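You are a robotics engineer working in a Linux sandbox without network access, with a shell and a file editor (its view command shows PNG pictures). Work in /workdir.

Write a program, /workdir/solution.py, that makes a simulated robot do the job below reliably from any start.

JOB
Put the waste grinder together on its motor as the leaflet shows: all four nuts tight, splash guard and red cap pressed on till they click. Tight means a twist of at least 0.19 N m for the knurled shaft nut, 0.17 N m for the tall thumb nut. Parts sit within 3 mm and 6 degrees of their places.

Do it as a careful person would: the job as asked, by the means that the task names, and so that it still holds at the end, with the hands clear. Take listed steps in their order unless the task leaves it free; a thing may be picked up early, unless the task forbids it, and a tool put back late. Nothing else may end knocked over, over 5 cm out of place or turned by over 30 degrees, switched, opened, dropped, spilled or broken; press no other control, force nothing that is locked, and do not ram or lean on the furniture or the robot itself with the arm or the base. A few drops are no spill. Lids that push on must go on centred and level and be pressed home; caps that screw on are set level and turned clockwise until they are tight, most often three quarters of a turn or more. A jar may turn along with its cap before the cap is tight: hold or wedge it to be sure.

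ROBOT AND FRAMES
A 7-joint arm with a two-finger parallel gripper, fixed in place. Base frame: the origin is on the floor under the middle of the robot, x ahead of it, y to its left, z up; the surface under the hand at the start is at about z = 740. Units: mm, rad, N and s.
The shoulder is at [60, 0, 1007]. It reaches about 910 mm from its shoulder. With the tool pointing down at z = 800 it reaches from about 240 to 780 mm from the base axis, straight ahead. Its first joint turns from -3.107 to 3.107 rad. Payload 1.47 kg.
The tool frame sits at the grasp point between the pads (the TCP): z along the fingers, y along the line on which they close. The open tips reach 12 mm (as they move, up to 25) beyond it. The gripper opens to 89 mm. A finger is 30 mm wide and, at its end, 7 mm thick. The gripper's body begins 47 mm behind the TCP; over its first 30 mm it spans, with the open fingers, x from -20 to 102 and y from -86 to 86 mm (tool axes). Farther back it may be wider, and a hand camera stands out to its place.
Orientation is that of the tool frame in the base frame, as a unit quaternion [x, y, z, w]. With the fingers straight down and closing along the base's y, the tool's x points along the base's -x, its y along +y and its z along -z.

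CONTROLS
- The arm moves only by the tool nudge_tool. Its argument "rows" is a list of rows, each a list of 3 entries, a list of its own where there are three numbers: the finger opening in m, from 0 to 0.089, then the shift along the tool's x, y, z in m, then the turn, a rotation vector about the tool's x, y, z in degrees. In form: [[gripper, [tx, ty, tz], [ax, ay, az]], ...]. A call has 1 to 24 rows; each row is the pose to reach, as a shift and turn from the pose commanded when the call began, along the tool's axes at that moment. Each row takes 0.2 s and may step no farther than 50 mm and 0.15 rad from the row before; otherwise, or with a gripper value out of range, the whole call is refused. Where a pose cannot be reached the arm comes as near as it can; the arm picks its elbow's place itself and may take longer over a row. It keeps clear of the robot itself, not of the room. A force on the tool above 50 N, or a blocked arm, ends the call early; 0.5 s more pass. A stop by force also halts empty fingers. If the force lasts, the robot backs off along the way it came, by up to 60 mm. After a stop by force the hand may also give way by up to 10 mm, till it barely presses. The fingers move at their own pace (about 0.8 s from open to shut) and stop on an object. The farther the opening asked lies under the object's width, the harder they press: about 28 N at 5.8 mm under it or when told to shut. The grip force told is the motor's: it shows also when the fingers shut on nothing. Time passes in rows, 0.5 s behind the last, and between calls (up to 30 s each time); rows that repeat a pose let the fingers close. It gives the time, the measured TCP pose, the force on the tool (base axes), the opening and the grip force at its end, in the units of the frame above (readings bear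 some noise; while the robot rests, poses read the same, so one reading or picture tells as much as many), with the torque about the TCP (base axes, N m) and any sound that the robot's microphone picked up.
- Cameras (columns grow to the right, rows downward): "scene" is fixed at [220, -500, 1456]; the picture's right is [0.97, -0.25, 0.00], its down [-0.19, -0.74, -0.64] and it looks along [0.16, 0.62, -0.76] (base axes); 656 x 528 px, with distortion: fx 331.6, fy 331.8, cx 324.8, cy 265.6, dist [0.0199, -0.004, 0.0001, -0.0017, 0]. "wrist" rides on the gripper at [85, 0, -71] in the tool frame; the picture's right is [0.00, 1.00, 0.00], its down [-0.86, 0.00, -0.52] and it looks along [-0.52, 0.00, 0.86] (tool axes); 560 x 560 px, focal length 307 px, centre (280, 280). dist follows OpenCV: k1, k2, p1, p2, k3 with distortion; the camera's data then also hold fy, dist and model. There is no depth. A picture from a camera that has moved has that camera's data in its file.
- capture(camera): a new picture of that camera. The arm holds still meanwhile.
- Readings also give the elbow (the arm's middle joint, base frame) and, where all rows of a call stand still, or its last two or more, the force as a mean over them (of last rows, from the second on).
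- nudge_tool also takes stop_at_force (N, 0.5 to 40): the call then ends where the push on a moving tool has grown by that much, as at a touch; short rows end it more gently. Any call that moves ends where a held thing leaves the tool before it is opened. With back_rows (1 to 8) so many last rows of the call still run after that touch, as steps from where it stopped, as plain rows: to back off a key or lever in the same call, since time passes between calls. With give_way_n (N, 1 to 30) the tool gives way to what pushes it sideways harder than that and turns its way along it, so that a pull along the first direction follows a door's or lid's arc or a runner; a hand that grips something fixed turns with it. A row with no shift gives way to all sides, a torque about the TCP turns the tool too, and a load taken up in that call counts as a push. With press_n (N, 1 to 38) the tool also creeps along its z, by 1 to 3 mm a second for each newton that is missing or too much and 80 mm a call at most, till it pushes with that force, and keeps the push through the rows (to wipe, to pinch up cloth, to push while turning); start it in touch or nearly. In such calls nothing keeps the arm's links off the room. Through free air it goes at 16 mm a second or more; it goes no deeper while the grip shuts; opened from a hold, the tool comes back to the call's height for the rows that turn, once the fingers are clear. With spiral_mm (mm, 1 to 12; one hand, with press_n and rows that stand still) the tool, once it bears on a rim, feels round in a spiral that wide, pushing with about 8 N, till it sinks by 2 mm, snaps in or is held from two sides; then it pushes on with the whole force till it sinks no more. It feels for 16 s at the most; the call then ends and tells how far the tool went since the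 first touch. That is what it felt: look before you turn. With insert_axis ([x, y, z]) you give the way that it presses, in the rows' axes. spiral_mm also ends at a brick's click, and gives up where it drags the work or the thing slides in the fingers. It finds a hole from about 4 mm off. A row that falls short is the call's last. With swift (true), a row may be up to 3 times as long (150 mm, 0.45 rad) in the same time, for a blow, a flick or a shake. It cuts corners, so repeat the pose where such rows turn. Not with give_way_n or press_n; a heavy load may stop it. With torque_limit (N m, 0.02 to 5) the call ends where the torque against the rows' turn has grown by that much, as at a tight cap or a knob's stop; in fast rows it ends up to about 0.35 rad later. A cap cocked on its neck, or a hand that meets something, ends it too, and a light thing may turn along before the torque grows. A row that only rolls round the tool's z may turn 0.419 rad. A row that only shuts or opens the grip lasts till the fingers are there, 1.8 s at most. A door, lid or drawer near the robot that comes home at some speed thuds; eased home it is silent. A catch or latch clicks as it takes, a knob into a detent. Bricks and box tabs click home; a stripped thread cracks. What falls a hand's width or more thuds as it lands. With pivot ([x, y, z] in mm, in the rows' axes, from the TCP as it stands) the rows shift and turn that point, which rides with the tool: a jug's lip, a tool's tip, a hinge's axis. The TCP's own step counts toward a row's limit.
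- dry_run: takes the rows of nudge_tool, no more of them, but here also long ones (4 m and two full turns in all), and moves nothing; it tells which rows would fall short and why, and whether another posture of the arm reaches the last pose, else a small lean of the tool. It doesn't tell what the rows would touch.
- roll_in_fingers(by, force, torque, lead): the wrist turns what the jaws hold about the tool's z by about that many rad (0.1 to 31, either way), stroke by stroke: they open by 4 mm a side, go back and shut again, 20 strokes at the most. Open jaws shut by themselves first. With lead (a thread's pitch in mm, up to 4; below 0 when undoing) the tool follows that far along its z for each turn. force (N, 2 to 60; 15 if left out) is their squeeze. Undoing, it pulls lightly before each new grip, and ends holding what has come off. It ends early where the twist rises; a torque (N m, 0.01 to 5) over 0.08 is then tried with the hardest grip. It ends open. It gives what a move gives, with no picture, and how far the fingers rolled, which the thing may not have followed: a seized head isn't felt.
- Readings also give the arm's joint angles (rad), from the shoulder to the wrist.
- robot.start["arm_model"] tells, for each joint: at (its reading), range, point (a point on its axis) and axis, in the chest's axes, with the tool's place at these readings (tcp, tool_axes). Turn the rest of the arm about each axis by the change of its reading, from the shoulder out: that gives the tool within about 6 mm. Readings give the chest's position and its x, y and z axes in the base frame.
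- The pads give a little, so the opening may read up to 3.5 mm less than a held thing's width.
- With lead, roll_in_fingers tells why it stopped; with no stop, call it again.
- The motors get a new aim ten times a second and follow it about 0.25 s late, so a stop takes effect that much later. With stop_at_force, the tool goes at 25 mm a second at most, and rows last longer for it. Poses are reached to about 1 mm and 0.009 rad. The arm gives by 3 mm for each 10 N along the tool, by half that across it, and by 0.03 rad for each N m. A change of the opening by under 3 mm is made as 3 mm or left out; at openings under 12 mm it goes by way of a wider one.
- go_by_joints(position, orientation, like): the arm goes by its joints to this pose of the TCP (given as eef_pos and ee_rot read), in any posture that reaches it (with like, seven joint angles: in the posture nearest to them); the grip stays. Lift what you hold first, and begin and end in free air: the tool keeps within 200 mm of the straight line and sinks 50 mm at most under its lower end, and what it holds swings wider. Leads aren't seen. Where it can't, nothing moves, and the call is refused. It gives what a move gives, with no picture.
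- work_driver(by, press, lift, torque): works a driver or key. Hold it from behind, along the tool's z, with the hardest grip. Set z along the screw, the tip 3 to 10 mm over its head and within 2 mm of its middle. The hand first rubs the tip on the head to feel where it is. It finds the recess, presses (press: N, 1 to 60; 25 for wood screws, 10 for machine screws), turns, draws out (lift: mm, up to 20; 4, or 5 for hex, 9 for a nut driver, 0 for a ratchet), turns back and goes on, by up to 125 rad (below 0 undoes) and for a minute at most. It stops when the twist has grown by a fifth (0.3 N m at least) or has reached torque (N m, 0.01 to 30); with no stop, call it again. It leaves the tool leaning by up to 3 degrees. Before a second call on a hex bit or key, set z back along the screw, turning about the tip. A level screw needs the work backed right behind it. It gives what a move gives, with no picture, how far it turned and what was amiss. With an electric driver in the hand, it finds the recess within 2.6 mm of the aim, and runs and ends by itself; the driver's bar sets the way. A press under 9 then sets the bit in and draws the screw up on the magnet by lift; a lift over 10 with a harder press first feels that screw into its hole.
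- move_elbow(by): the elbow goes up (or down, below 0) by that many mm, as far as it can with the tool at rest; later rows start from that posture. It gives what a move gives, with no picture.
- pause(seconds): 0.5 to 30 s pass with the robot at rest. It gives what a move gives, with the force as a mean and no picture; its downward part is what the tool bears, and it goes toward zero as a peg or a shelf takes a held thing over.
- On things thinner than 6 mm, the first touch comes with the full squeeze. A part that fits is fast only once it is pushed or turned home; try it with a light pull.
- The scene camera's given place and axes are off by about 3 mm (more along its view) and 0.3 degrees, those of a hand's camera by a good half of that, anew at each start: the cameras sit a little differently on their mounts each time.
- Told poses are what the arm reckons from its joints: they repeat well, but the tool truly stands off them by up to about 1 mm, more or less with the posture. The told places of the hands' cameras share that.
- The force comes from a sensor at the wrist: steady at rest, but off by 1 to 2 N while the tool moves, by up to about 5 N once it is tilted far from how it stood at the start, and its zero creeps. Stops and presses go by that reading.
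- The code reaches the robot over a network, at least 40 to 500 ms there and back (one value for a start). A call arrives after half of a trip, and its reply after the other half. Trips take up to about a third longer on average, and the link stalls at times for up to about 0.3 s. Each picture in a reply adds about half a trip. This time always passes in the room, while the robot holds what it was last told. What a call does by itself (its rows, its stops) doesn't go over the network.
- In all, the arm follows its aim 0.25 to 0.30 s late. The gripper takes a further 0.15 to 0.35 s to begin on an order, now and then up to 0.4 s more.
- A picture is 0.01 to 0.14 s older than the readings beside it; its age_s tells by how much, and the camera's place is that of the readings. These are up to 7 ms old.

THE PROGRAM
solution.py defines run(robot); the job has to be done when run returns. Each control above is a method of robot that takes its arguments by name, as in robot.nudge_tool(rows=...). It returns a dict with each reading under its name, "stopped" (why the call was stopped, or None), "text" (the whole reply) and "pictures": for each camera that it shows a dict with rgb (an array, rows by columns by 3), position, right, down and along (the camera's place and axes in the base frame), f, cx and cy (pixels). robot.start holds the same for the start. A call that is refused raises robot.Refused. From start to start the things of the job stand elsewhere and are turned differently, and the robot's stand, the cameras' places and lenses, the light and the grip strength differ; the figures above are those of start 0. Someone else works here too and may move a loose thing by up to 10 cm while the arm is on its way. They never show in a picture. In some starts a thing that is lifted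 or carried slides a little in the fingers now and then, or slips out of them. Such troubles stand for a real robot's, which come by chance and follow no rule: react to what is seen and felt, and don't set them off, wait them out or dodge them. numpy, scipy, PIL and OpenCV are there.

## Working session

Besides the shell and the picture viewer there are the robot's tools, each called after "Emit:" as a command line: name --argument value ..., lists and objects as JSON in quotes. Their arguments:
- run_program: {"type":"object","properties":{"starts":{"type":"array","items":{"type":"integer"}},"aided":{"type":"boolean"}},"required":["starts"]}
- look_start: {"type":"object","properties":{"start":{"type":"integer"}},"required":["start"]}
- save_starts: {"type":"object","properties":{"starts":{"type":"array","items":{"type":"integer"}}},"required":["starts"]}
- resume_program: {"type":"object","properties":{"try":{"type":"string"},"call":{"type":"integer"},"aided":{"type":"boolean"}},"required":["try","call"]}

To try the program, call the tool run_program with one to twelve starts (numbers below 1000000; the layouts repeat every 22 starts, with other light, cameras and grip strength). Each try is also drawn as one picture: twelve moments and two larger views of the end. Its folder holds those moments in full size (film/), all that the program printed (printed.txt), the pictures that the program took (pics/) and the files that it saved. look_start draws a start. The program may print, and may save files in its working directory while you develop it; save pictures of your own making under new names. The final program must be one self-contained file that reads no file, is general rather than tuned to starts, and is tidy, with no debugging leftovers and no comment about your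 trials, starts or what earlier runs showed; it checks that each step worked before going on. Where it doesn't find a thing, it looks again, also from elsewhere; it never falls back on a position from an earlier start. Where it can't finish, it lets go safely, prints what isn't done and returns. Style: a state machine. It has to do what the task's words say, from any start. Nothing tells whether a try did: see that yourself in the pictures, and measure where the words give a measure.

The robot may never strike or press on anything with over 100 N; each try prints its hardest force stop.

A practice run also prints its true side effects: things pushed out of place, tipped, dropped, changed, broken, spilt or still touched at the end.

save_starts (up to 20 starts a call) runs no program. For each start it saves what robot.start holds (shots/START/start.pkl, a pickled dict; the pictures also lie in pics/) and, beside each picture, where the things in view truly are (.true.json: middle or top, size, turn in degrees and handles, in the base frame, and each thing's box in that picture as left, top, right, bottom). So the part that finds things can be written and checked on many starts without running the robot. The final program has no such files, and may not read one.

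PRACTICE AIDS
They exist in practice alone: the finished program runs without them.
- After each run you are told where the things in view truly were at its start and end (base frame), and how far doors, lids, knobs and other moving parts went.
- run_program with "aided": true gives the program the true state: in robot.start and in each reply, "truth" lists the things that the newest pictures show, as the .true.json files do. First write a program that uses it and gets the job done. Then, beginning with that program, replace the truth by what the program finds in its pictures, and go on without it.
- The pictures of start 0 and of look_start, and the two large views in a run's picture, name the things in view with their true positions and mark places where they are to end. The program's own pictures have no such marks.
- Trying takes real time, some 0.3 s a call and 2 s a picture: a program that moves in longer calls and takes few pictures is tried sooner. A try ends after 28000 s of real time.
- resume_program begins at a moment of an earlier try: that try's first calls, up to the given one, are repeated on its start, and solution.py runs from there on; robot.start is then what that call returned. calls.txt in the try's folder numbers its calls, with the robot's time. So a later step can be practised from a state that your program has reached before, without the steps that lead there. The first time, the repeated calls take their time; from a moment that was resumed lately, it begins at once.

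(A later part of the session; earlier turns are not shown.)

```bash
cd /workdir && ls && wc -l src/*
```

```text
build.sh
dev
pics
runs
shots
solution.py
src
start0
tmp
  201 src/10_geometry.py
   84 src/20_parts.py
  187 src/30_view.py
  188 src/35_find.py
  180 src/40_arm.py
  186 src/50_plan.py
  104 src/60_hand.py
  160 src/70_look.py
  388 src/80_job.py
 1678 total
```

```bash
cd /workdir && cat src/80_job*
```

```text
# ---------------------------------------------------------------- handling a part

NEAR = 35.0
SPIRALS = [3, 5]
PITCH = 1.25


class Fitter(Looker):
    """Takes parts, and seats, screws and presses them."""

    def __init__(self, robot):
        super().__init__(robot)
        self.move = None

    def holding(self):
        return self.arm.squeeze > 2 and -self.move.hold.play < self.arm.opening - self.move.hold.width < 3

    def check_hold(self):
        if not self.holding():
            raise Trouble(f"the {self.move.thing.kind} is not in the fingers")

    def tool_for(self, pose):
        return pose @ inv(self.held.pose)

    def height_over(self, pose):
        return self.carried().pose[2, 3] - pose[2, 3]

    def feel_in(self, width):
        """Presses the part down and feels round with it, till it sinks."""
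        down = -self.arm.aim[2, :3]
        self.arm.follow([self.arm.aim] * 2, press_n=12, spiral_mm=width, insert_axis=down.tolist())

    def lower(self, touch, spirals):
        """Lowers the part till it bears at a pose, feeling round where it is held up; tells whether it got there."""
        rest = self.arm.force[2]
        for _ in range(7):
            before = self.height_over(touch)
            met = self.arm.rise(-before - 5, stop_at_force=5) or self.arm.force[2] > rest + 2
            self.check_hold()
            if self.height_over(touch) < 2.2:
                return bool(met)
            if before - self.height_over(touch) < 1:
                if not spirals:
                    break
                self.feel_in(spirals[0])
                spirals = spirals[1:]
                self.arm.rise(1)
        return False

    def press(self):
        """Pushes down harder and harder; tells whether the part has clicked."""
        start, clicks, rest = self.arm.aim, self.arm.clicks, self.arm.force[2]
        for depth in np.arange(1.5, 20, 1.5):
            if self.arm.follow([shift(z=-depth) @ start]) or self.arm.clicks > clicks or self.arm.force[2] - rest > 36:
                break
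        self.arm.move(shift(z=-1) @ start)
        return self.arm.clicks > clicks

    def let_go(self):
        """Opens the fingers and rises off the part."""
        self.arm.set_jaw(self.move.hold.width + RELEASE_GAP)
        self.held = None
        self.climb(self.arm.aim, 0, NEAR)


class Wrench:
    """Turns a held nut about its axis, stroke by stroke, and follows it down its thread."""

    def __init__(self, arm, nut, width, step, obstacles):
        self.arm, self.step, self.width, self.gap = arm, step, width, width + RELEASE_GAP
        self.tool, self.centre, self.stride = shift(z=-0.5) @ arm.aim, nut.pose[:3, 3], 0.135
        if tilt_of(self.tool) > math.pi - 0.02:
            self.tool, self.stride = shift(*self.tool[:3, 3]) @ facing(heading_of(self.tool)), 0.39
        self.angle = self.total = 0.0
        self.first, self.last = (self.swing_room(way, obstacles) for way in (-1, 1))
        self.rest_force, self.rest_moment = arm.force, arm.moment

    def swing_room(self, way, obstacles):
        """How far the hand can turn one way round the nut."""
        angles = way * np.linspace(0, 1.35, 11)
        tools = shift(z=[[0], [-self.step.proud]]) @ turned(self.tool, self.centre, angles)
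        joints, _, good = posture(tools)
        good &= (np.abs(joints[..., 6]) < 2.95) & (np.abs(joints - joints[:, :1]).max(-1) < 2)
        good &= clearances(tools, joints, hand_balls(self.gap), obstacles).min(-1) > 0.5
        return angles[max(np.argmin(np.r_[good.all(0), False]) - 1, 2)]

    def pose(self, angle, total):
        return shift(z=-min(PITCH * total / TURN, self.step.proud + 1)) @ turned(self.tool, self.centre, angle)

    def angles_to(self, end):
        return np.linspace(self.angle, end, 1 + math.ceil(abs(end - self.angle) / self.stride + 1e-6))[1:]

    def turn(self, end, **options):
        """Turns the nut till the hand is at an angle; tells whether it was stopped."""
        poses = [self.pose(angle, self.total + angle - self.angle) for angle in self.angles_to(end)]
        stopped = self.arm.follow(poses, **options)
        if stopped:
            end = -heading_of(self.arm.pose @ inv(self.tool))
        self.angle, self.total = end, self.total + end - self.angle
        return bool(stopped)

    def centre_up(self):
        """Shifts the axis of turning toward where the nut pulls the hand."""
        pull = (self.arm.pose - self.arm.aim)[:3, 3] + 0.15 * (self.arm.force - self.rest_force)
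        step = np.clip(0.5 * pull, -1.5, 1.5) * [1, 1, 0]
        self.centre, self.tool = self.centre + step, shift(*step) @ self.tool

    def twist(self):
        """The twist about the nut's axis."""
        lever = (self.arm.pose[:3, 3] - self.centre) / 1000
        return (self.arm.moment - self.rest_moment + np.cross(lever, self.arm.force - self.rest_force))[2]

    def regrip(self, end):
        """Takes the nut anew, with the hand at an angle."""
        self.arm.follow([self.pose(self.angle, self.total)], jaw=self.gap)
        self.arm.follow([self.pose(angle, self.total) for angle in self.angles_to(end)])
        self.angle, self.rest_force, self.rest_moment = end, self.arm.force, self.arm.moment
        self.arm.set_jaw(0)
        if abs(self.arm.opening - self.width) > 4:
            raise Trouble(f"the {self.step.kind} has come off")
        self.centre_up()

    def tighten(self):
        """Turns in small steps till the nut is well tight or the fingers slip on it; returns the twist."""
        self.regrip(self.first)
        twists = [0.0]
        while self.angle < self.last and twists[-1] < self.step.twist + 0.1 and min(twists[-8:]) < self.step.twist:
            self.turn(self.angle + 0.05)
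            twists.append(self.twist())
        return twists[-1]

    def run_home(self):
        """Screws the nut down and tells whether it has become tight; if not, it screws the nut off again."""
        self.arm.move(self.tool)
        thread, snags = self.step.proud / PITCH * TURN, 0
        while self.total < thread + 3 * TURN and snags < 4:
            if not self.turn(self.last, torque_limit=0.13):
                self.centre_up()
            elif self.total > 0.7 * thread and self.tighten() > self.step.twist:
                return True
            else:
                snags += 1
            self.regrip(self.first)
        for _ in range(math.ceil((min(self.total, thread + TURN) + 1) / (self.last - self.first))):
            self.regrip(self.last)
            self.turn(self.first)
        return False


# ---------------------------------------------------------------- the job

PATIENCE = 12


class Job(Fitter):
    """The state machine: each state returns the next one."""

    def __init__(self, robot):
        super().__init__(robot)
        self.todo, self.tries, self.mishaps = list(LEAFLET), 0, []
        self.located = self.surveyed = False

    def run(self):
        state = self.find_motor
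        while state:
            try:
                state = state()
            except (Trouble, self.arm.robot.Refused) as trouble:
                print(f"Trouble: {trouble}")
                self.tries += 1
                state = self.recover if self.tries <= PATIENCE else self.give_up

    def base(self, step):
        """The thing that the step's part goes on."""
        return next((thing for thing in self.built + self.loose if thing.kind == step.on), None)

    def find_motor(self):
        self.lift()
        home = self.draw_in()
        for turn in (0, 0.5, -0.5):
            if self.spot_motor(turned(home, SHOULDER, turn)) and self.measure_motor():
                if self.bench is None:
                    self.bench, self.room = self.motor.pose, [Thing("room", self.motor.pose)]
                self.located = True
                return self.survey
        raise Trouble("the motor is not to be seen")

    def survey(self):
        views = []
        for _ in range(2):
            views += self.look_round()
            if self.gone(self.motor, views):
                self.located = False
                raise Trouble("the motor is not where it was")
            if len(self.room) == 1:
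                leaflet = find_leaflet(views, self.bench)
                self.room += [leaflet, Thing("easel", leaflet.pose)]
            self.refresh(views, (self.bench @ shift(30, -30))[:3, 3], 440)
            if not any(map(self.lacking, STOCK)):
                break
        self.surveyed = True
        return self.plan

    def plan(self):
        if not self.todo:
            return self.finish
        self.tries += 1
        if self.tries > PATIENCE:
            return self.give_up
        if not self.surveyed and any(map(self.lacking, STOCK)):
            return self.survey
        step = self.todo[0]
        things = [thing for thing in self.loose if thing.kind == step.kind]
        upright = [thing for thing in things if not thing.lying]
        self.move = (cheapest(self.way_aside(thing) for thing in self.loose if thing.leaning)
                     or cheapest(self.way_to(thing, step) for thing in upright)
                     or cheapest(self.way_to(thing, STAND_UP) for thing in things if thing.lying)
                     or cheapest(map(self.way_aside, things))
                     or cheapest(self.way_aside(other) for thing in things for other in self.crowding(thing)))
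        if not self.move:
            self.loose, self.mishaps = [thing for thing in self.loose if thing not in things], []
            raise Trouble(f"no way to take the {step.kind}" if things else f"no {step.kind} is to be seen")
        return self.approach

    def way_to(self, thing, step):
        base = self.base(step)
        return base and plan_move(thing, step, base.pose @ step.seats, self.others(thing), self.mishaps)

    def way_aside(self, thing, without=None):
        """A move to a roomy place on the table, where the part can be taken as its step needs."""
        step = next(step for step in self.todo if step.kind == thing.kind)
        base = self.base(step) or self.motor
        heading = outward(thing.pose[:3, 3]) + math.pi if thing.lying else heading_of(base.pose @ step.seats[0])
        others = [other for other in self.others(thing) if other is not without]
        goals, extras = free_places(thing, self.bench, others, heading)
        return plan_move(thing, Step(thing.kind, "table", goals, 20), goals, others, self.mishaps, extras)

    def crowding(self, thing):
        """The parts but for which the thing could be taken, or else those right beside it."""
        gaps = {other: other.distance(thing.skin).min() for other in self.loose
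                if other is not thing and other.kind != "holder"}
        return ([other for other in gaps if gaps[other] < 80 and self.way_aside(thing, other)]
                or [other for other in gaps if gaps[other] < 25])

    def approach(self):
        move, arm = self.move, self.arm
        arm.set_jaw(move.hold.width + move.hold.gap)
        height = self.arrive(move.tool, NEAR, move.hold.slant)
        views = [arm.picture()]
        self.surveyed = False
        if not self.refresh(views, move.thing.bounds[0], 160):
            return self.plan
        if self.climb(move.tool, height, NEAR, stop_at_force=8):
            raise Trouble(f"something is in the way over the {move.thing.kind}")
        views.append(arm.picture())
        seen = refit(move.thing, views if move.thing.lying else views[1:], self.others(move.thing), 8)
        if seen.score < GONE or moved_by(move.thing, seen) > 12:
            self.loose.remove(move.thing)
            return self.plan
        off, move.tool = moved_by(move.thing, seen), seen.pose @ inv(move.thing.pose) @ move.tool
        move.thing.pose = seen.pose
        return self.grip if off < 5 else self.plan

    def grip(self):
        move, arm = self.move, self.arm
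        self.climb(move.tool, NEAR, 15, stop_at_force=6) or arm.move(move.tool, stop_at_force=6)
        if arm.pose[2, 3] > move.tool[2, 3] + 2:
            raise Trouble(f"the fingers met something by the {move.thing.kind}")
        arm.set_jaw(move.hold.shut)
        self.check_hold()
        self.loose.remove(move.thing)
        pose = inv(arm.pose) @ move.thing.pose
        pose[1, 3] = (inv(move.tool) @ move.thing.pose)[1, 3]
        self.held = Thing(move.thing.kind, pose)
        return self.carry

    def carry(self):
        move, arm = self.move, self.arm
        tool = self.tool_for(move.goal)
        height = self.convey(tool, move.step.drop)
        self.check_hold()
        if self.climb(tool, height, move.step.drop, stop_at_force=8):
            raise Trouble(f"the {move.thing.kind} met something on its way down")
        return self.align

    def align(self):
        move, arm = self.move, self.arm
        if self.base(move.step):
            move.goal = self.follow_base(self.base(move.step), arm.picture()) @ move.goal
        arm.move(shift(z=move.step.drop) @ self.tool_for(move.goal))
        self.check_hold()
        return self.seat

    def seat(self):
        step = self.move.step
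        if step.on == "table":
            self.lower(self.move.goal, [])
        elif not self.lower(shift(z=step.proud) @ self.move.goal, SPIRALS):
            raise Trouble(f"the {step.kind} does not go onto its seat")
        return self.screw if step.twist else self.push if step.clicks else self.release

    def screw(self):
        move = self.move
        if not Wrench(self.arm, self.carried(), move.hold.width, move.step, self.obstacles).run_home():
            raise Trouble(f"the {move.thing.kind} does not get tight")
        return self.release

    def push(self):
        move, arm = self.move, self.arm
        if move.hold.aside:
            self.let_go()
            lid = Thing(move.thing.kind, move.goal)
            tools = grips(lid, GUARD_PRESS, circle(24), [0], LEANS)
            tool = tools[effort(tools, GUARD_PRESS.width, self.obstacles, 15).argmin()]
            arm.set_jaw(GUARD_PRESS.width)
            self.climb(tool, self.arrive(tool, 15), 10)
            arm.move(shift(z=-3) @ tool, stop_at_force=5)
        if not self.press():
            raise Trouble(f"the {move.thing.kind} does not click")
        return self.release

    def release(self):
        if self.held:
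            self.let_go()
        else:
            self.arm.rise(NEAR)
        return self.check

    def check(self):
        move = self.move
        part = Thing(move.thing.kind, move.goal)
        seen = self.inspect(part)
        if seen.score < GONE:
            raise Trouble(f"the {part.kind} is not where it was put")
        askew = part.kind not in ROUND and abs(wrap(seen.heading - part.heading)) > 0.07
        if move.step is not self.todo[0] or askew and self.tries < 3:
            self.loose.append(seen)
        else:
            self.built.append(part)
            self.todo.pop(0)
            self.tries, self.mishaps = 0, []
        self.move = None
        return self.plan

    def recover(self):
        if self.held and self.holding():
            self.mishaps.append(self.tool_for(self.move.goal))
            self.put_back()
        elif self.move:
            self.mishaps.append(self.move.tool)
        self.held = self.move = None
        if self.arm.squeeze > 2:
            self.arm.set_jaw(self.arm.opening + RELEASE_GAP)
        return self.survey if self.located else self.find_motor

    def put_back(self):
        """Sets the held part down where it was taken."""
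        thing = self.move.thing
        tool = self.tool_for(thing.pose)
        self.climb(tool, self.arrive(tool, 20, self.move.hold.slant), 20, stop_at_force=8)
        self.arm.move(shift(z=3) @ tool, stop_at_force=5)
        self.lower(thing.pose, SPIRALS if thing.skin[:, 2].min() > TABLE + 5 else [])
        self.let_go()
        self.loose.append(thing)

    def give_up(self):
        for way in (self.recover, self.set_down, self.lift):
            try:
                way()
            except (Trouble, self.arm.robot.Refused) as trouble:
                print(f"Trouble: {trouble}")
        print("Not done: " + ", ".join(step.kind for step in self.todo))

    def set_down(self):
        """Lets a part that is still held down onto whatever is under it."""
        if self.held:
            self.arm.rise(TABLE - self.carried().skin[:, 2].min() - 3, stop_at_force=4)
            self.let_go()

    def finish(self):
        self.lift()
        print("The grinder is together.")


def run(robot):
    Job(robot).run()
```

```bash
cd /workdir && cat src/40_arm.py src/50_plan.py src/60_hand.py
```

```text
# ---------------------------------------------------------------- the arm's shape and reach

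SHOULDER = np.array([60.0, 0.0, 1007.0])
UPPER_ARM, FOREARM, HAND = (52.5, 0.0, 293.0), (-77.5, 0.0, 342.5), (-76.0, 0.0, 246.8)
JOINT_LIMITS = np.array([[-3.0, -1.95, -3.0, 0.0, -2.9, -1.6, -3.15], [3.0, 2.0, 3.0, 3.1, 2.9, 3.05, 3.15]])
STRETCH, FAR = 645.0, 40.0
COLUMN = Tube(100, 0, 1090, 0, SHOULDER[0])


def chain(joints):
    """Elbow, wrist and tool poses for joint angles."""
    q = np.moveaxis(joints, -1, 0)
    elbow = shift(*SHOULDER) @ rz(q[0]) @ ry(q[1]) @ rz(q[2]) @ shift(*UPPER_ARM)
    wrist = elbow @ ry(q[3]) @ shift(*FOREARM)
    return elbow, wrist, wrist @ rz(q[4]) @ ry(q[5]) @ shift(*HAND) @ rz(q[6] + math.pi)


def posture(tools):
    """Elbow-up joint angles for tool poses, the wrist's place from the shoulder, and whether they work."""
    upper, fore = np.linalg.norm(UPPER_ARM), np.linalg.norm(FOREARM)
    upper_skew, fore_skew = math.atan2(UPPER_ARM[0], UPPER_ARM[2]), math.atan2(FOREARM[0], FOREARM[2])
    target, axis = tools[..., :3, 3] - SHOULDER, tools[..., :3, 2]
    inward = -target * [1, 1, 0]
    side = unit(inward - axis * (inward * axis).sum(-1, keepdims=True))
    for _ in range(14):
        wrist = target - HAND[2] * axis - HAND[0] * side
        q1 = np.arctan2(wrist[..., 1], wrist[..., 0])
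        bend = np.arccos(np.clip(((wrist ** 2).sum(-1) - upper ** 2 - fore ** 2) / (2 * upper * fore), -1, 1))
        q2 = (np.arctan2(np.hypot(wrist[..., 0], wrist[..., 1]), wrist[..., 2]) - upper_skew
              - np.arctan2(fore * np.sin(bend), upper + fore * np.cos(bend)))
        q4 = bend + upper_skew - fore_skew
        forearm = rz(q1) @ ry(q2 + q4)
        rest = np.swapaxes(forearm[..., :3, :3], -1, -2) @ tools[..., :3, :3]
        q5 = np.arctan2(rest[..., 1, 2], rest[..., 0, 2])
        q6 = np.arccos(np.clip(rest[..., 2, 2], -1, 1))
        side = unit(side + (forearm @ rz(q5) @ ry(q6))[..., :3, 0])
    q7 = np.arctan2(-rest[..., 2, 1], rest[..., 2, 0])
    joints = np.stack([q1, q2, 0 * q1, q4, q5, q6, q7], -1)
    good = np.all((joints > JOINT_LIMITS[0]) & (joints < JOINT_LIMITS[1]), -1) & (q6 > 0.3) & (np.abs(q5) < 1.9)
    good &= np.linalg.norm(wrist, axis=-1) < STRETCH + 0.5
    good &= np.linalg.norm(chain(joints)[2][..., :3, 3] - tools[..., :3, 3], axis=-1) < 2
    return joints, wrist, good


def drawn_in(tools):
    """The poses, shifted toward the shoulder as far as they are out of reach."""
    tools = np.array(tools)
    for _ in range(2):
        wrist = posture(tools)[1]
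        spare = np.hypot(wrist[..., 0], wrist[..., 1]) - np.sqrt(np.maximum(STRETCH ** 2 - wrist[..., 2] ** 2, 0))
        tools[..., :3, 3] -= unit(wrist * [1, 1, 0]) * np.maximum(spare, 0)[..., None]
    return tools


def raised(tools, heights, slant=False):
    """Poses within reach at heights over tool poses.

    With `slant` they first back off along the fingers, and then swing that way round the shoulder.
    """
    back = np.minimum(1.5 * np.asarray(heights), 22) * slant
    tools = shift(z=heights + back * tools[..., 2, 2]) @ tools @ shift(z=-back)
    side = np.sign(np.cross(tools[..., :3, 3] - SHOULDER, tools[..., :3, 2])[..., 2])
    return drawn_in(turned(tools, SHOULDER, slant * side * np.clip(np.subtract(heights, 12), 0, 40) / 700))


def hand_balls(opening):
    """Balls (x, y, z, radius) that stand for the fingers, the gripper and its camera, in the tool frame."""
    tip, balls = tip_reach(opening), []
    for side in (1, -1):
        for back in (0, 4, 9, 16, 25, 35, 46):
            faces = opening / 2 + np.array([0, 7 + 0.43 * back])
            balls += [(x, side * y, tip - back, 0) for x in (-15, -7.5, 0, 7.5, 15) for y in faces]
        for length, skew in ((53, -0.3), (53, -0.05), (49, 0.2), (48, 0.45), (32, 0.45)):
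            angle = knuckle_angle(opening) + skew
            balls += [(x, side * (35 + length * math.sin(angle)), length * math.cos(angle) - 91, 11) for x in (-9, 0, 9)]
        balls += [(x, side * 33, z, 24) for x, z in ((0, -68), (-6, -90), (6, -90), (-14, -118), (14, -118))]
        balls += [(-44, side * 12, z, 20) for z in (-108, -130)] + [(-56, side * y, -100, 10) for y in (8, 22)]
    balls += [(0, 0, -68, 24), (0, 0, -95, 32), (91, 0, -81, 25), (66, 0, -96, 14), (44, 0, -108, 14)]
    balls += [(0, 0, z, 47) for z in (-150, -180, -210, -245)]
    return np.array(balls, float)


def clearances(tools, joints, balls, obstacles):
    """For each pose, the room that the hand and the forearm leave to the table and to each obstacle."""
    elbow, wrist, _ = chain(joints)
    ends = [elbow[..., :3, 3], wrist[..., :3, 3], tools[..., :3, 3] - HAND[2] * tools[..., :3, 2]]
    links = np.stack([a + (b - a) * t for a, b in zip(ends, ends[1:]) for t in (0, 0.25, 0.5, 0.75)], -2)
    hand = apply(tools, balls[:, :3])
    points = np.concatenate([hand, links], -2)
    radii = np.broadcast_to(np.r_[balls[:, 3], [72.0] * 4, [58.0] * 4], points.shape[:-1])
    rooms = [(points[..., 2] - TABLE - radii).min(-1), (COLUMN.distance(hand) - balls[:, 3]).min(-1)]
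    for thing in obstacles:
        middle, size = thing.bounds
        near = ((points - middle) ** 2).sum(-1) < (radii + size + FAR) ** 2
        gaps = np.full(near.shape, FAR)
        gaps[near] = thing.distance(points[near]) - radii[near]
        rooms.append(gaps.min(-1))
    return np.stack(rooms, -1)


# ---------------------------------------------------------------- the arm's controls

def line(start, end, stride=45.0, swing=0.14):
    """Evenly spaced poses on the straight way from `start` (left out) to `end`."""
    step = untwist(inv(start) @ end)
    count = max(1, math.ceil(np.linalg.norm(step[:3]) / stride), math.ceil(np.linalg.norm(step[3:]) / swing))
    return [start @ twist(step * k / count) for k in range(1, count + 1)]


class Arm:
    """Turns absolute poses into the robot's relative rows; keeps the readings and the commanded pose."""

    def __init__(self, robot):
        self.robot = robot
        self.jaw = 89.0
        self.mount = np.eye(4)
        self.clicks = 0
        self.read(robot.start)
        self.aim = self.pose

    def read(self, reply):
        self.pose = shift(*reply["eef_pos"])
        self.pose[:3, :3] = Rotation.from_quat(reply["ee_rot"]).as_matrix()
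        self.force, self.moment = np.array(reply["contact_force"]), np.array(reply["moment"])
        self.opening, self.joints = reply["opening"], np.array(reply["joint angles"])
        self.squeeze, self.stopped = reply["grasp_force"], reply["stopped"]
        self.clicks += any(sound in str(reply.get("heard")) for sound in ("snap", "click"))

    def follow(self, poses, jaw=None, **options):
        """Goes through the poses, a row each; returns why it stopped early, or None."""
        self.jaw = self.jaw if jaw is None else float(np.clip(jaw, 0, 89))
        for first in range(0, len(poses), 20):
            batch = poses[first:first + 20]
            steps = [untwist(inv(self.aim) @ pose) for pose in batch]
            rows = [[self.jaw / 1000, (s[:3] / 1000).tolist(), np.degrees(s[3:]).tolist()] for s in steps]
            self.read(self.robot.nudge_tool(rows=rows, **options))
            self.aim = self.pose if self.stopped or "press_n" in options else batch[-1]
            if self.stopped:
                break
        return self.stopped

    def move(self, pose, stride=45.0, **options):
        return self.follow(line(self.aim, pose, stride), **options)

    def rise(self, height, **options):
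        return self.move(shift(z=height) @ self.aim, **options)

    def set_jaw(self, opening):
        self.follow([self.aim], jaw=opening)

    def trace(self, marks, **options):
        """Goes in straight lines from mark to mark."""
        return self.follow([pose for a, b in zip([self.aim, *marks], marks) for pose in line(a, b)], **options)

    def swing(self, pose):
        """Goes by the joints to a pose in the elbow-up posture; by rows where the robot finds no way."""
        joints, turn = posture(pose)[0], Rotation.from_matrix(pose[:3, :3])
        try:
            self.read(self.robot.go_by_joints(
                position=pose[:3, 3].tolist(), orientation=turn.as_quat().tolist(), like=joints.tolist()))
        except self.robot.Refused:
            for mark in [*chain(np.linspace(self.joints, joints, 7)[1:-1])[2], pose]:
                if self.move(mark) or self.raise_elbow():
                    break
        self.aim = self.pose if self.stopped else pose
        if self.stopped:
            raise Trouble(f"stopped on the way: {self.stopped}")

    def raise_elbow(self):
        """Rows let the elbow wander off to a side, where the forearm could meet things."""
        if abs(self.joints[2]) > 0.2:
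            self.read(self.robot.move_elbow(by=300))
        return self.stopped

    def picture(self):
        view = View(self.robot.capture(camera="wrist")["pictures"]["wrist"], self.opening)
        view.correct(self.mount)
        return view


# ---------------------------------------------------------------- planning grips

@dataclass
class Hold:
    """How a kind is gripped: the pads meet it at `level`, `aside` from its axis, and reach `bite` lower.

    The fingers come down `gap` wider than its `width`, rolled by `roll` round its axis, plumb or on a `slant`,
    and go to the opening `shut`. It stays true in them if they lean by `lean` at most; it may be `play` narrower.
    """
    width: float
    level: float
    bite: float
    gap: float = 16.0
    aside: float = 0.0
    shut: float = 0.0
    roll: float = 0.0
    slant: bool = False
    lean: float = 1.0
    play: float = 4.0
    cost: float = 0.0


HOLDS = {
    "seal": Hold(29, 5.5, 3.5, shut=25.5), "spacer": Hold(22, 6, 4), "plate": Hold(26, 11.5, 5, 12),
    "lug": Hold(16, 6.5, 4.5, 14), "shaft nut": Hold(25.6, 10, 6), "ring": Hold(5, 39, 13, 17, 54.5, lean=0.15),
    "hopper": Hold(79, 75, 6.5, 10), "thumb nut": Hold(25, 48, 5), "guard": Hold(29, 9, 6, 14, 30.5),
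    "cap": Hold(22, 12, 6.5),
}
LYING_HOLDS = [Hold(25, 46.8, 9.5)] + [Hold(25, 46.8, 5, 11, roll=roll) for roll in (0, 0.26, -0.26)]
BY_SHANK = Hold(14, 24, 4.5, cost=4)
LUG_BY_ENDS = Hold(24.6, 6.5, 4.5, 14, 4.3, cost=3)
LUG_ANYHOW = Hold(26, 6.5, 4.5, 16, play=14, cost=10)
GUARD_PRESS = Hold(70, 14.7, 0.01, 0)
LEANS = np.radians([0, 8, -8, 16, -16, 23, -23, 30, -30, 38])
ALL_LEANS = np.radians(np.arange(-46, 61, 2))
RISES = np.array([0, 8, 17, 27, 40, 55, 75, 100, 125, 150, 175, 200, 230])
RELEASE_GAP = 10.0
COSTLY = 32.0


def ways_to_hold(thing, thorough):
    """Each hold for the thing, with the headings and side steps at which it applies."""
    hold, along, across = HOLDS[thing.kind], thing.heading + circle(2), thing.heading + TURN / 4
    if thing.lying:
        return [(hold, along, [0]) for hold in LYING_HOLDS + [BY_SHANK] * thorough]
    if thing.kind == "lug":
        ways = [(hold, along, [0]), (LUG_BY_ENDS, [across], [-LUG_BY_ENDS.aside]),
                (LUG_BY_ENDS, [across + math.pi], [LUG_BY_ENDS.aside])]
        return ways + [(LUG_ANYHOW, circle(36), [-3, 0, 3])] * thorough
    if thorough:
        return [(replace(hold, gap=10, slant=slant, cost=3 * slant), circle(180), {hold.aside, -hold.aside})
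                for slant in (False, True)]
    return [(hold, thing.heading + circle(24), {hold.aside, -hold.aside})]


def grips(thing, hold, headings, asides, leans):
    """Tool poses that take the thing, upright or leaning on a corner of the pads."""
    heading, lean, aside = (each.ravel() for each in np.meshgrid(headings, leans, list(asides)))
    slope, side = np.tan(np.abs(lean)) + 1e-9, np.where(lean < 0, -1, 1)
    behind = (np.minimum(30 * np.cos(lean), hold.bite / slope) - hold.bite * slope) / 2
    corner = shift(*(thing.pose @ shift(z=hold.level))[:3, 3]) @ rz(heading) @ shift(-side * behind, aside, -hold.bite)
    tools = corner @ facing(0, lean) @ shift(15 * side, 0, -tip_reach(hold.width))
    return thing.pose @ rz(hold.roll) @ inv(thing.pose) @ tools


def distrust(tools, mishaps):
    """The cost of being like the tool poses at which something went wrong."""
    cost = np.zeros(tools.shape[:-2])
    for mishap in mishaps:
        step = inv(mishap) @ tools
        near = np.linalg.norm(step[..., :3, 3], axis=-1) < 30
        cost += 6 * near * step[..., 1, 1] ** 20 * (1 + step[..., 2, 2] ** 60)
    return cost


def effort(tools, opening, obstacles, straight, sweep=0.0, slant=False):
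    """The cost of coming down to each tool pose: infinite where the arm can't, more where it leans or is cramped.

    The last `straight` mm must be plumb, and there must be room to turn by `sweep` either way.
    """
    shape, tools = tools.shape[:-2], tools.reshape(-1, 4, 4)
    _, first, back = np.unique(np.round(tools[:, :3] * [20, 20, 20, 1]).reshape(-1, 12) + 0.0, True, True, axis=0)
    tools, balls = tools[first], hand_balls(opening)
    joints, wrist, good = posture(tools)
    good &= posture(shift(z=straight) @ tools)[2] & (tools[:, 2, 2] < -0.1)
    lean, roll = np.arccos(np.clip(-tools[:, 2, 2], -1, 1)), np.abs(joints[:, 6])
    stretch = np.exp((np.minimum(np.linalg.norm(wrist, axis=-1), 700) - STRETCH) / 12)
    strain = 4 * lean + stretch + 0.3 * joints[:, 4] ** 2 + 0.1 * roll ** 2 + 6 * (roll > 2.98)
    rough, cost = np.full((2, len(tools)), np.inf)
    rough[good] = strain[good] + cramp(clearances(tools[good], joints[good], balls, obstacles))
    best = np.argsort(rough)[:min(500, np.isfinite(rough).sum())]
    ways = raised(tools[best, None], RISES, slant)
    for angle in (sweep, -sweep) if sweep else ():
        ways = np.concatenate([ways, turned(tools[best], (tools[best] @ shift(z=20))[:, :3, 3], angle)[:, None]], 1)
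    way_joints, _, reached = posture(ways)
    smooth = reached.all(1) & np.all(np.abs(way_joints - joints[best, None]) < 1.5, (1, 2))
    cost[best] = np.where(smooth, strain[best] + cramp(clearances(ways, way_joints, balls, obstacles).min(1)), np.inf)
    return cost[back.ravel()].reshape(shape)


def cramp(rooms):
    """The cost of leaving so little room to the obstacles; the first of them is the table."""
    return np.where(rooms.min(-1) > 1, (8 * np.exp(-np.maximum(rooms[..., 1:], 0) / 4)).sum(-1), np.inf)


# ---------------------------------------------------------------- the leaflet

@dataclass
class Step:
    """A kind's seats in the frame of what it goes `on`; it comes down plumb from `drop` mm above them.

    It first bears `proud` mm over its seat, and is left to rest, screwed to a `twist` (N m) or pressed till it clicks.
    """
    kind: str
    on: str
    seats: np.ndarray
    drop: float
    proud: float = 0.0
    twist: float = 0.0
    clicks: bool = False


ANY_TURN = rz(circle(24))
PLATE_LEAD = 0.05  # The shaft nut takes the plate along a little as it gets tight.
LEAFLET = [
    Step("seal", "motor", shift(z=FLOOR) @ ANY_TURN, 55),
    Step("spacer", "motor", shift(z=112) @ ANY_TURN, 45),
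    Step("plate", "motor", shift(z=122) @ rz(TURN / 4 + PLATE_LEAD + circle(2)), 35),
    *[Step("lug", "plate", rz([side]) @ shift(PIN_CIRCLE, 0, 3), 22) for side in circle(2)],
    Step("shaft nut", "motor", shift(z=138) @ ANY_TURN, 22, 7.5, twist=0.19),
    Step("ring", "motor", shift(z=FLOOR) @ ANY_TURN, 55),
    Step("hopper", "motor", shift(z=[RIM]), 48),
    *[Step("thumb nut", "motor", shift(x, y, 120) @ ANY_TURN, 27, 7.5, twist=0.17) for x, y in STUDS],
    Step("guard", "hopper", shift(z=72.6) @ ANY_TURN, 20, 1.0, clicks=True),
    Step("cap", "hopper", shift(-INLET_CIRCLE, 0, 58.7) @ ANY_TURN, 22, 1.3, clicks=True),
]
STAND_UP = Step("thumb nut", "holder", (PEGS[:, None] @ ANY_TURN).reshape(-1, 4, 4), 24)


@dataclass
class Move:
    """A part's way from where it is to a goal."""
    thing: Thing
    step: Step
    hold: Hold
    tool: np.ndarray
    goal: np.ndarray
    cost: float


def cheapest(moves):
    return min(filter(None, moves), key=lambda move: move.cost, default=None)


def plan_move(thing, step, goals, obstacles, mishaps, extras=0.0):
    """The cheapest grip and goal, of goals that cost `extras` more; None if no grip serves both ends."""
    moves, aside = [], step.on == "table"
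    for hold, headings, asides in ways_to_hold(thing, aside):
        tools = grips(thing, hold, headings, asides, ALL_LEANS if aside else LEANS[np.abs(LEANS) < hold.lean])
        taking = effort(tools, hold.width + hold.gap, obstacles + [thing], 15, slant=hold.slant)
        taking += distrust(tools, mishaps) + hold.cost
        best = [k for k in np.argsort(taking)[:24 if aside else None] if np.isfinite(taking[k])]
        if best:
            ends = goals[None] @ inv(thing.pose) @ tools[best, None]
            putting = effort(ends, min(hold.width + RELEASE_GAP, 89), obstacles, step.drop, 0.4 * bool(step.twist))
            costs = taking[best, None] + putting + distrust(ends, mishaps) + extras
            grip, goal = np.unravel_index(costs.argmin(), costs.shape)
            moves.append(Move(thing, step, hold, tools[best[grip]], goals[goal], costs[grip, goal]))
    return cheapest(move for move in moves if move.cost < COSTLY)


def free_places(thing, bench, obstacles, heading):
    """Roomy places on the table within easy reach, in all turns, and how far each is turned from `heading`."""
    size = thing.bounds[1]
    spots = bench @ shift(*(each.ravel() for each in np.meshgrid(np.arange(size - 225, 130, 15), np.arange(-320, 260, 15))))
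    points = spots[:, :3, 3]
    room = np.min([other.distance(points + [0, 0, 6]) for other in obstacles], 0) - size
    merit = (np.minimum(room, 40) + 0.3 * np.minimum(np.linalg.norm(points - bench[:3, 3], axis=1), 190)
             - 0.08 * np.abs(np.linalg.norm((points - SHOULDER)[:, :2], axis=1) - 480))
    chosen = [k for k in np.argsort(-merit) if room[k] > 8][:24:6]
    turns = circle(24)
    goals = shift(*points[chosen].T)[:, None] @ rz(heading + turns) @ LOOKS[thing.kind].rest
    askew = np.abs(wrap(turns)) * (thing.lying or thing.kind not in ROUND)
    return goals.reshape(-1, 4, 4), (4 * askew - 0.1 * merit[chosen, None]).ravel()


# ---------------------------------------------------------------- moving about

WAY_MARKS = 17


def drawn_back(tool):
    """The pose, nearer to the shoulder and higher."""
    out = (tool[:3, 3] - SHOULDER) * [1, 1, 0]
    step = unit(out) * (400 - np.linalg.norm(out)) + [0, 0, max(1070 - tool[2, 3], 0)]
    return shift(*step) @ tool


class Mover:
    """Moves the hand, and what it holds, clear of the things that are known."""

    def __init__(self, robot):
        self.arm = Arm(robot)
        self.loose, self.built, self.room = [], [], []
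        self.held, self.slant = None, False

    @property
    def obstacles(self):
        return self.loose + self.built + self.room

    def carried(self):
        """The held part, in the base frame."""
        return replace(self.held, pose=self.arm.pose @ self.held.pose)

    def balls(self):
        load = self.held.skin if self.held else np.zeros((0, 3))
        return np.vstack([hand_balls(self.arm.opening), np.c_[load, np.zeros(len(load))]])

    def headroom(self, tool):
        """How far the tool must rise to pass over everything."""
        balls = self.balls()
        sky = max([TABLE + SHAFT_TOP] + [thing.skin[:, 2].max() for thing in self.built]) + 30
        return max(sky - (apply(tool, balls[:, :3])[:, 2] - balls[:, 3]).min(), 0)

    def climb(self, tool, start, end, **options):
        """Goes up or down over a tool pose, from one height over it to another."""
        heights = np.linspace(start, end, 2 + int(abs(end - start) / 25))
        return self.arm.trace(raised(tool, heights[1:], self.slant), **options)

    def lift(self):
        for _ in range(3):
            height = self.headroom(self.arm.aim)
            if height < 3 or not self.climb(self.arm.aim, 0, height):
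                return
            if self.held:
                break
        raise Trouble(f"stopped while lifting: {self.arm.stopped}")

    def room_on(self, route):
        """How much room a way by the joints leaves, up to what is enough."""
        marks = [self.arm.joints, *posture(np.array(route))[0]]
        joints = np.vstack([np.linspace(a, b, 25) for a, b in zip(marks, marks[1:])])
        rooms = clearances(chain(joints)[2], joints, self.balls(), self.obstacles).min(1)
        return min(rooms.min(), 12, rooms[0] - 1, rooms[-1] - 1)

    def travel(self, pose):
        """Lifts the hand and takes it to a pose in free air."""
        self.lift()
        self.slant = False
        first, last = drawn_back(self.arm.aim), drawn_back(pose)
        for mark in max([pose], [first, pose], [last, pose], [first, last, pose], key=self.room_on):
            joints = np.array([posture(self.arm.aim)[0], posture(mark)[0]])
            legs = 1 + int(abs(joints[1, 0] - joints[0, 0]) / 0.9)
            for leg in [*chain(np.linspace(*joints, legs + 1)[1:-1])[2], mark]:
                self.arm.swing(leg)

    def arrive(self, tool, height, slant=False):
        """Takes the hand over a tool pose, no lower than `height`; returns how high over it the hand is."""
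        height = max(height, self.headroom(tool))
        self.travel(raised(tool, height, slant))
        self.slant = slant
        return height

    def low_way(self, height, end):
        """The level way toward a pose at a height over the hand, as far as there is room on it and above it."""
        balls, start = self.balls(), raised(self.arm.aim, height, self.slant)
        way = chain(np.linspace(*posture(np.array([start, end]))[0], WAY_MARKS))[2]
        lows = (apply(way, balls[:, :3])[..., 2] - balls[:, 3]).min(1)
        way = shift(z=lows[0] - lows) @ way
        above = raised(way[:, None], RISES)
        joints, _, good = posture(above)
        good &= clearances(above, joints, balls, self.obstacles).min(-1) > 12
        return way[:np.argmin(np.r_[good.all(1) & posture(way)[2], False])]

    def convey(self, tool, height):
        """Like `arrive`, but keeps the held part low over the table for as much of the way as it can."""
        if self.carried().skin[:, 2].min() < TABLE + 20:
            ways = {low: self.low_way(low, raised(tool, height)) for low in (30, 50, 70)}
            low = max(ways, key=lambda low: len(ways[low]) - low / 25 + 9 * (len(ways[low]) == WAY_MARKS))
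            if len(ways[low]) > 2:
                if self.climb(self.arm.aim, 0, low):
                    raise Trouble(f"stopped while lifting: {self.arm.stopped}")
                self.slant = False
                for mark in ways[low][:0:-4][::-1]:
                    self.arm.swing(mark)
                if len(ways[low]) == WAY_MARKS:
                    return max(self.arm.aim[2, 3] - tool[2, 3], height)
        return self.arrive(tool, height)
```

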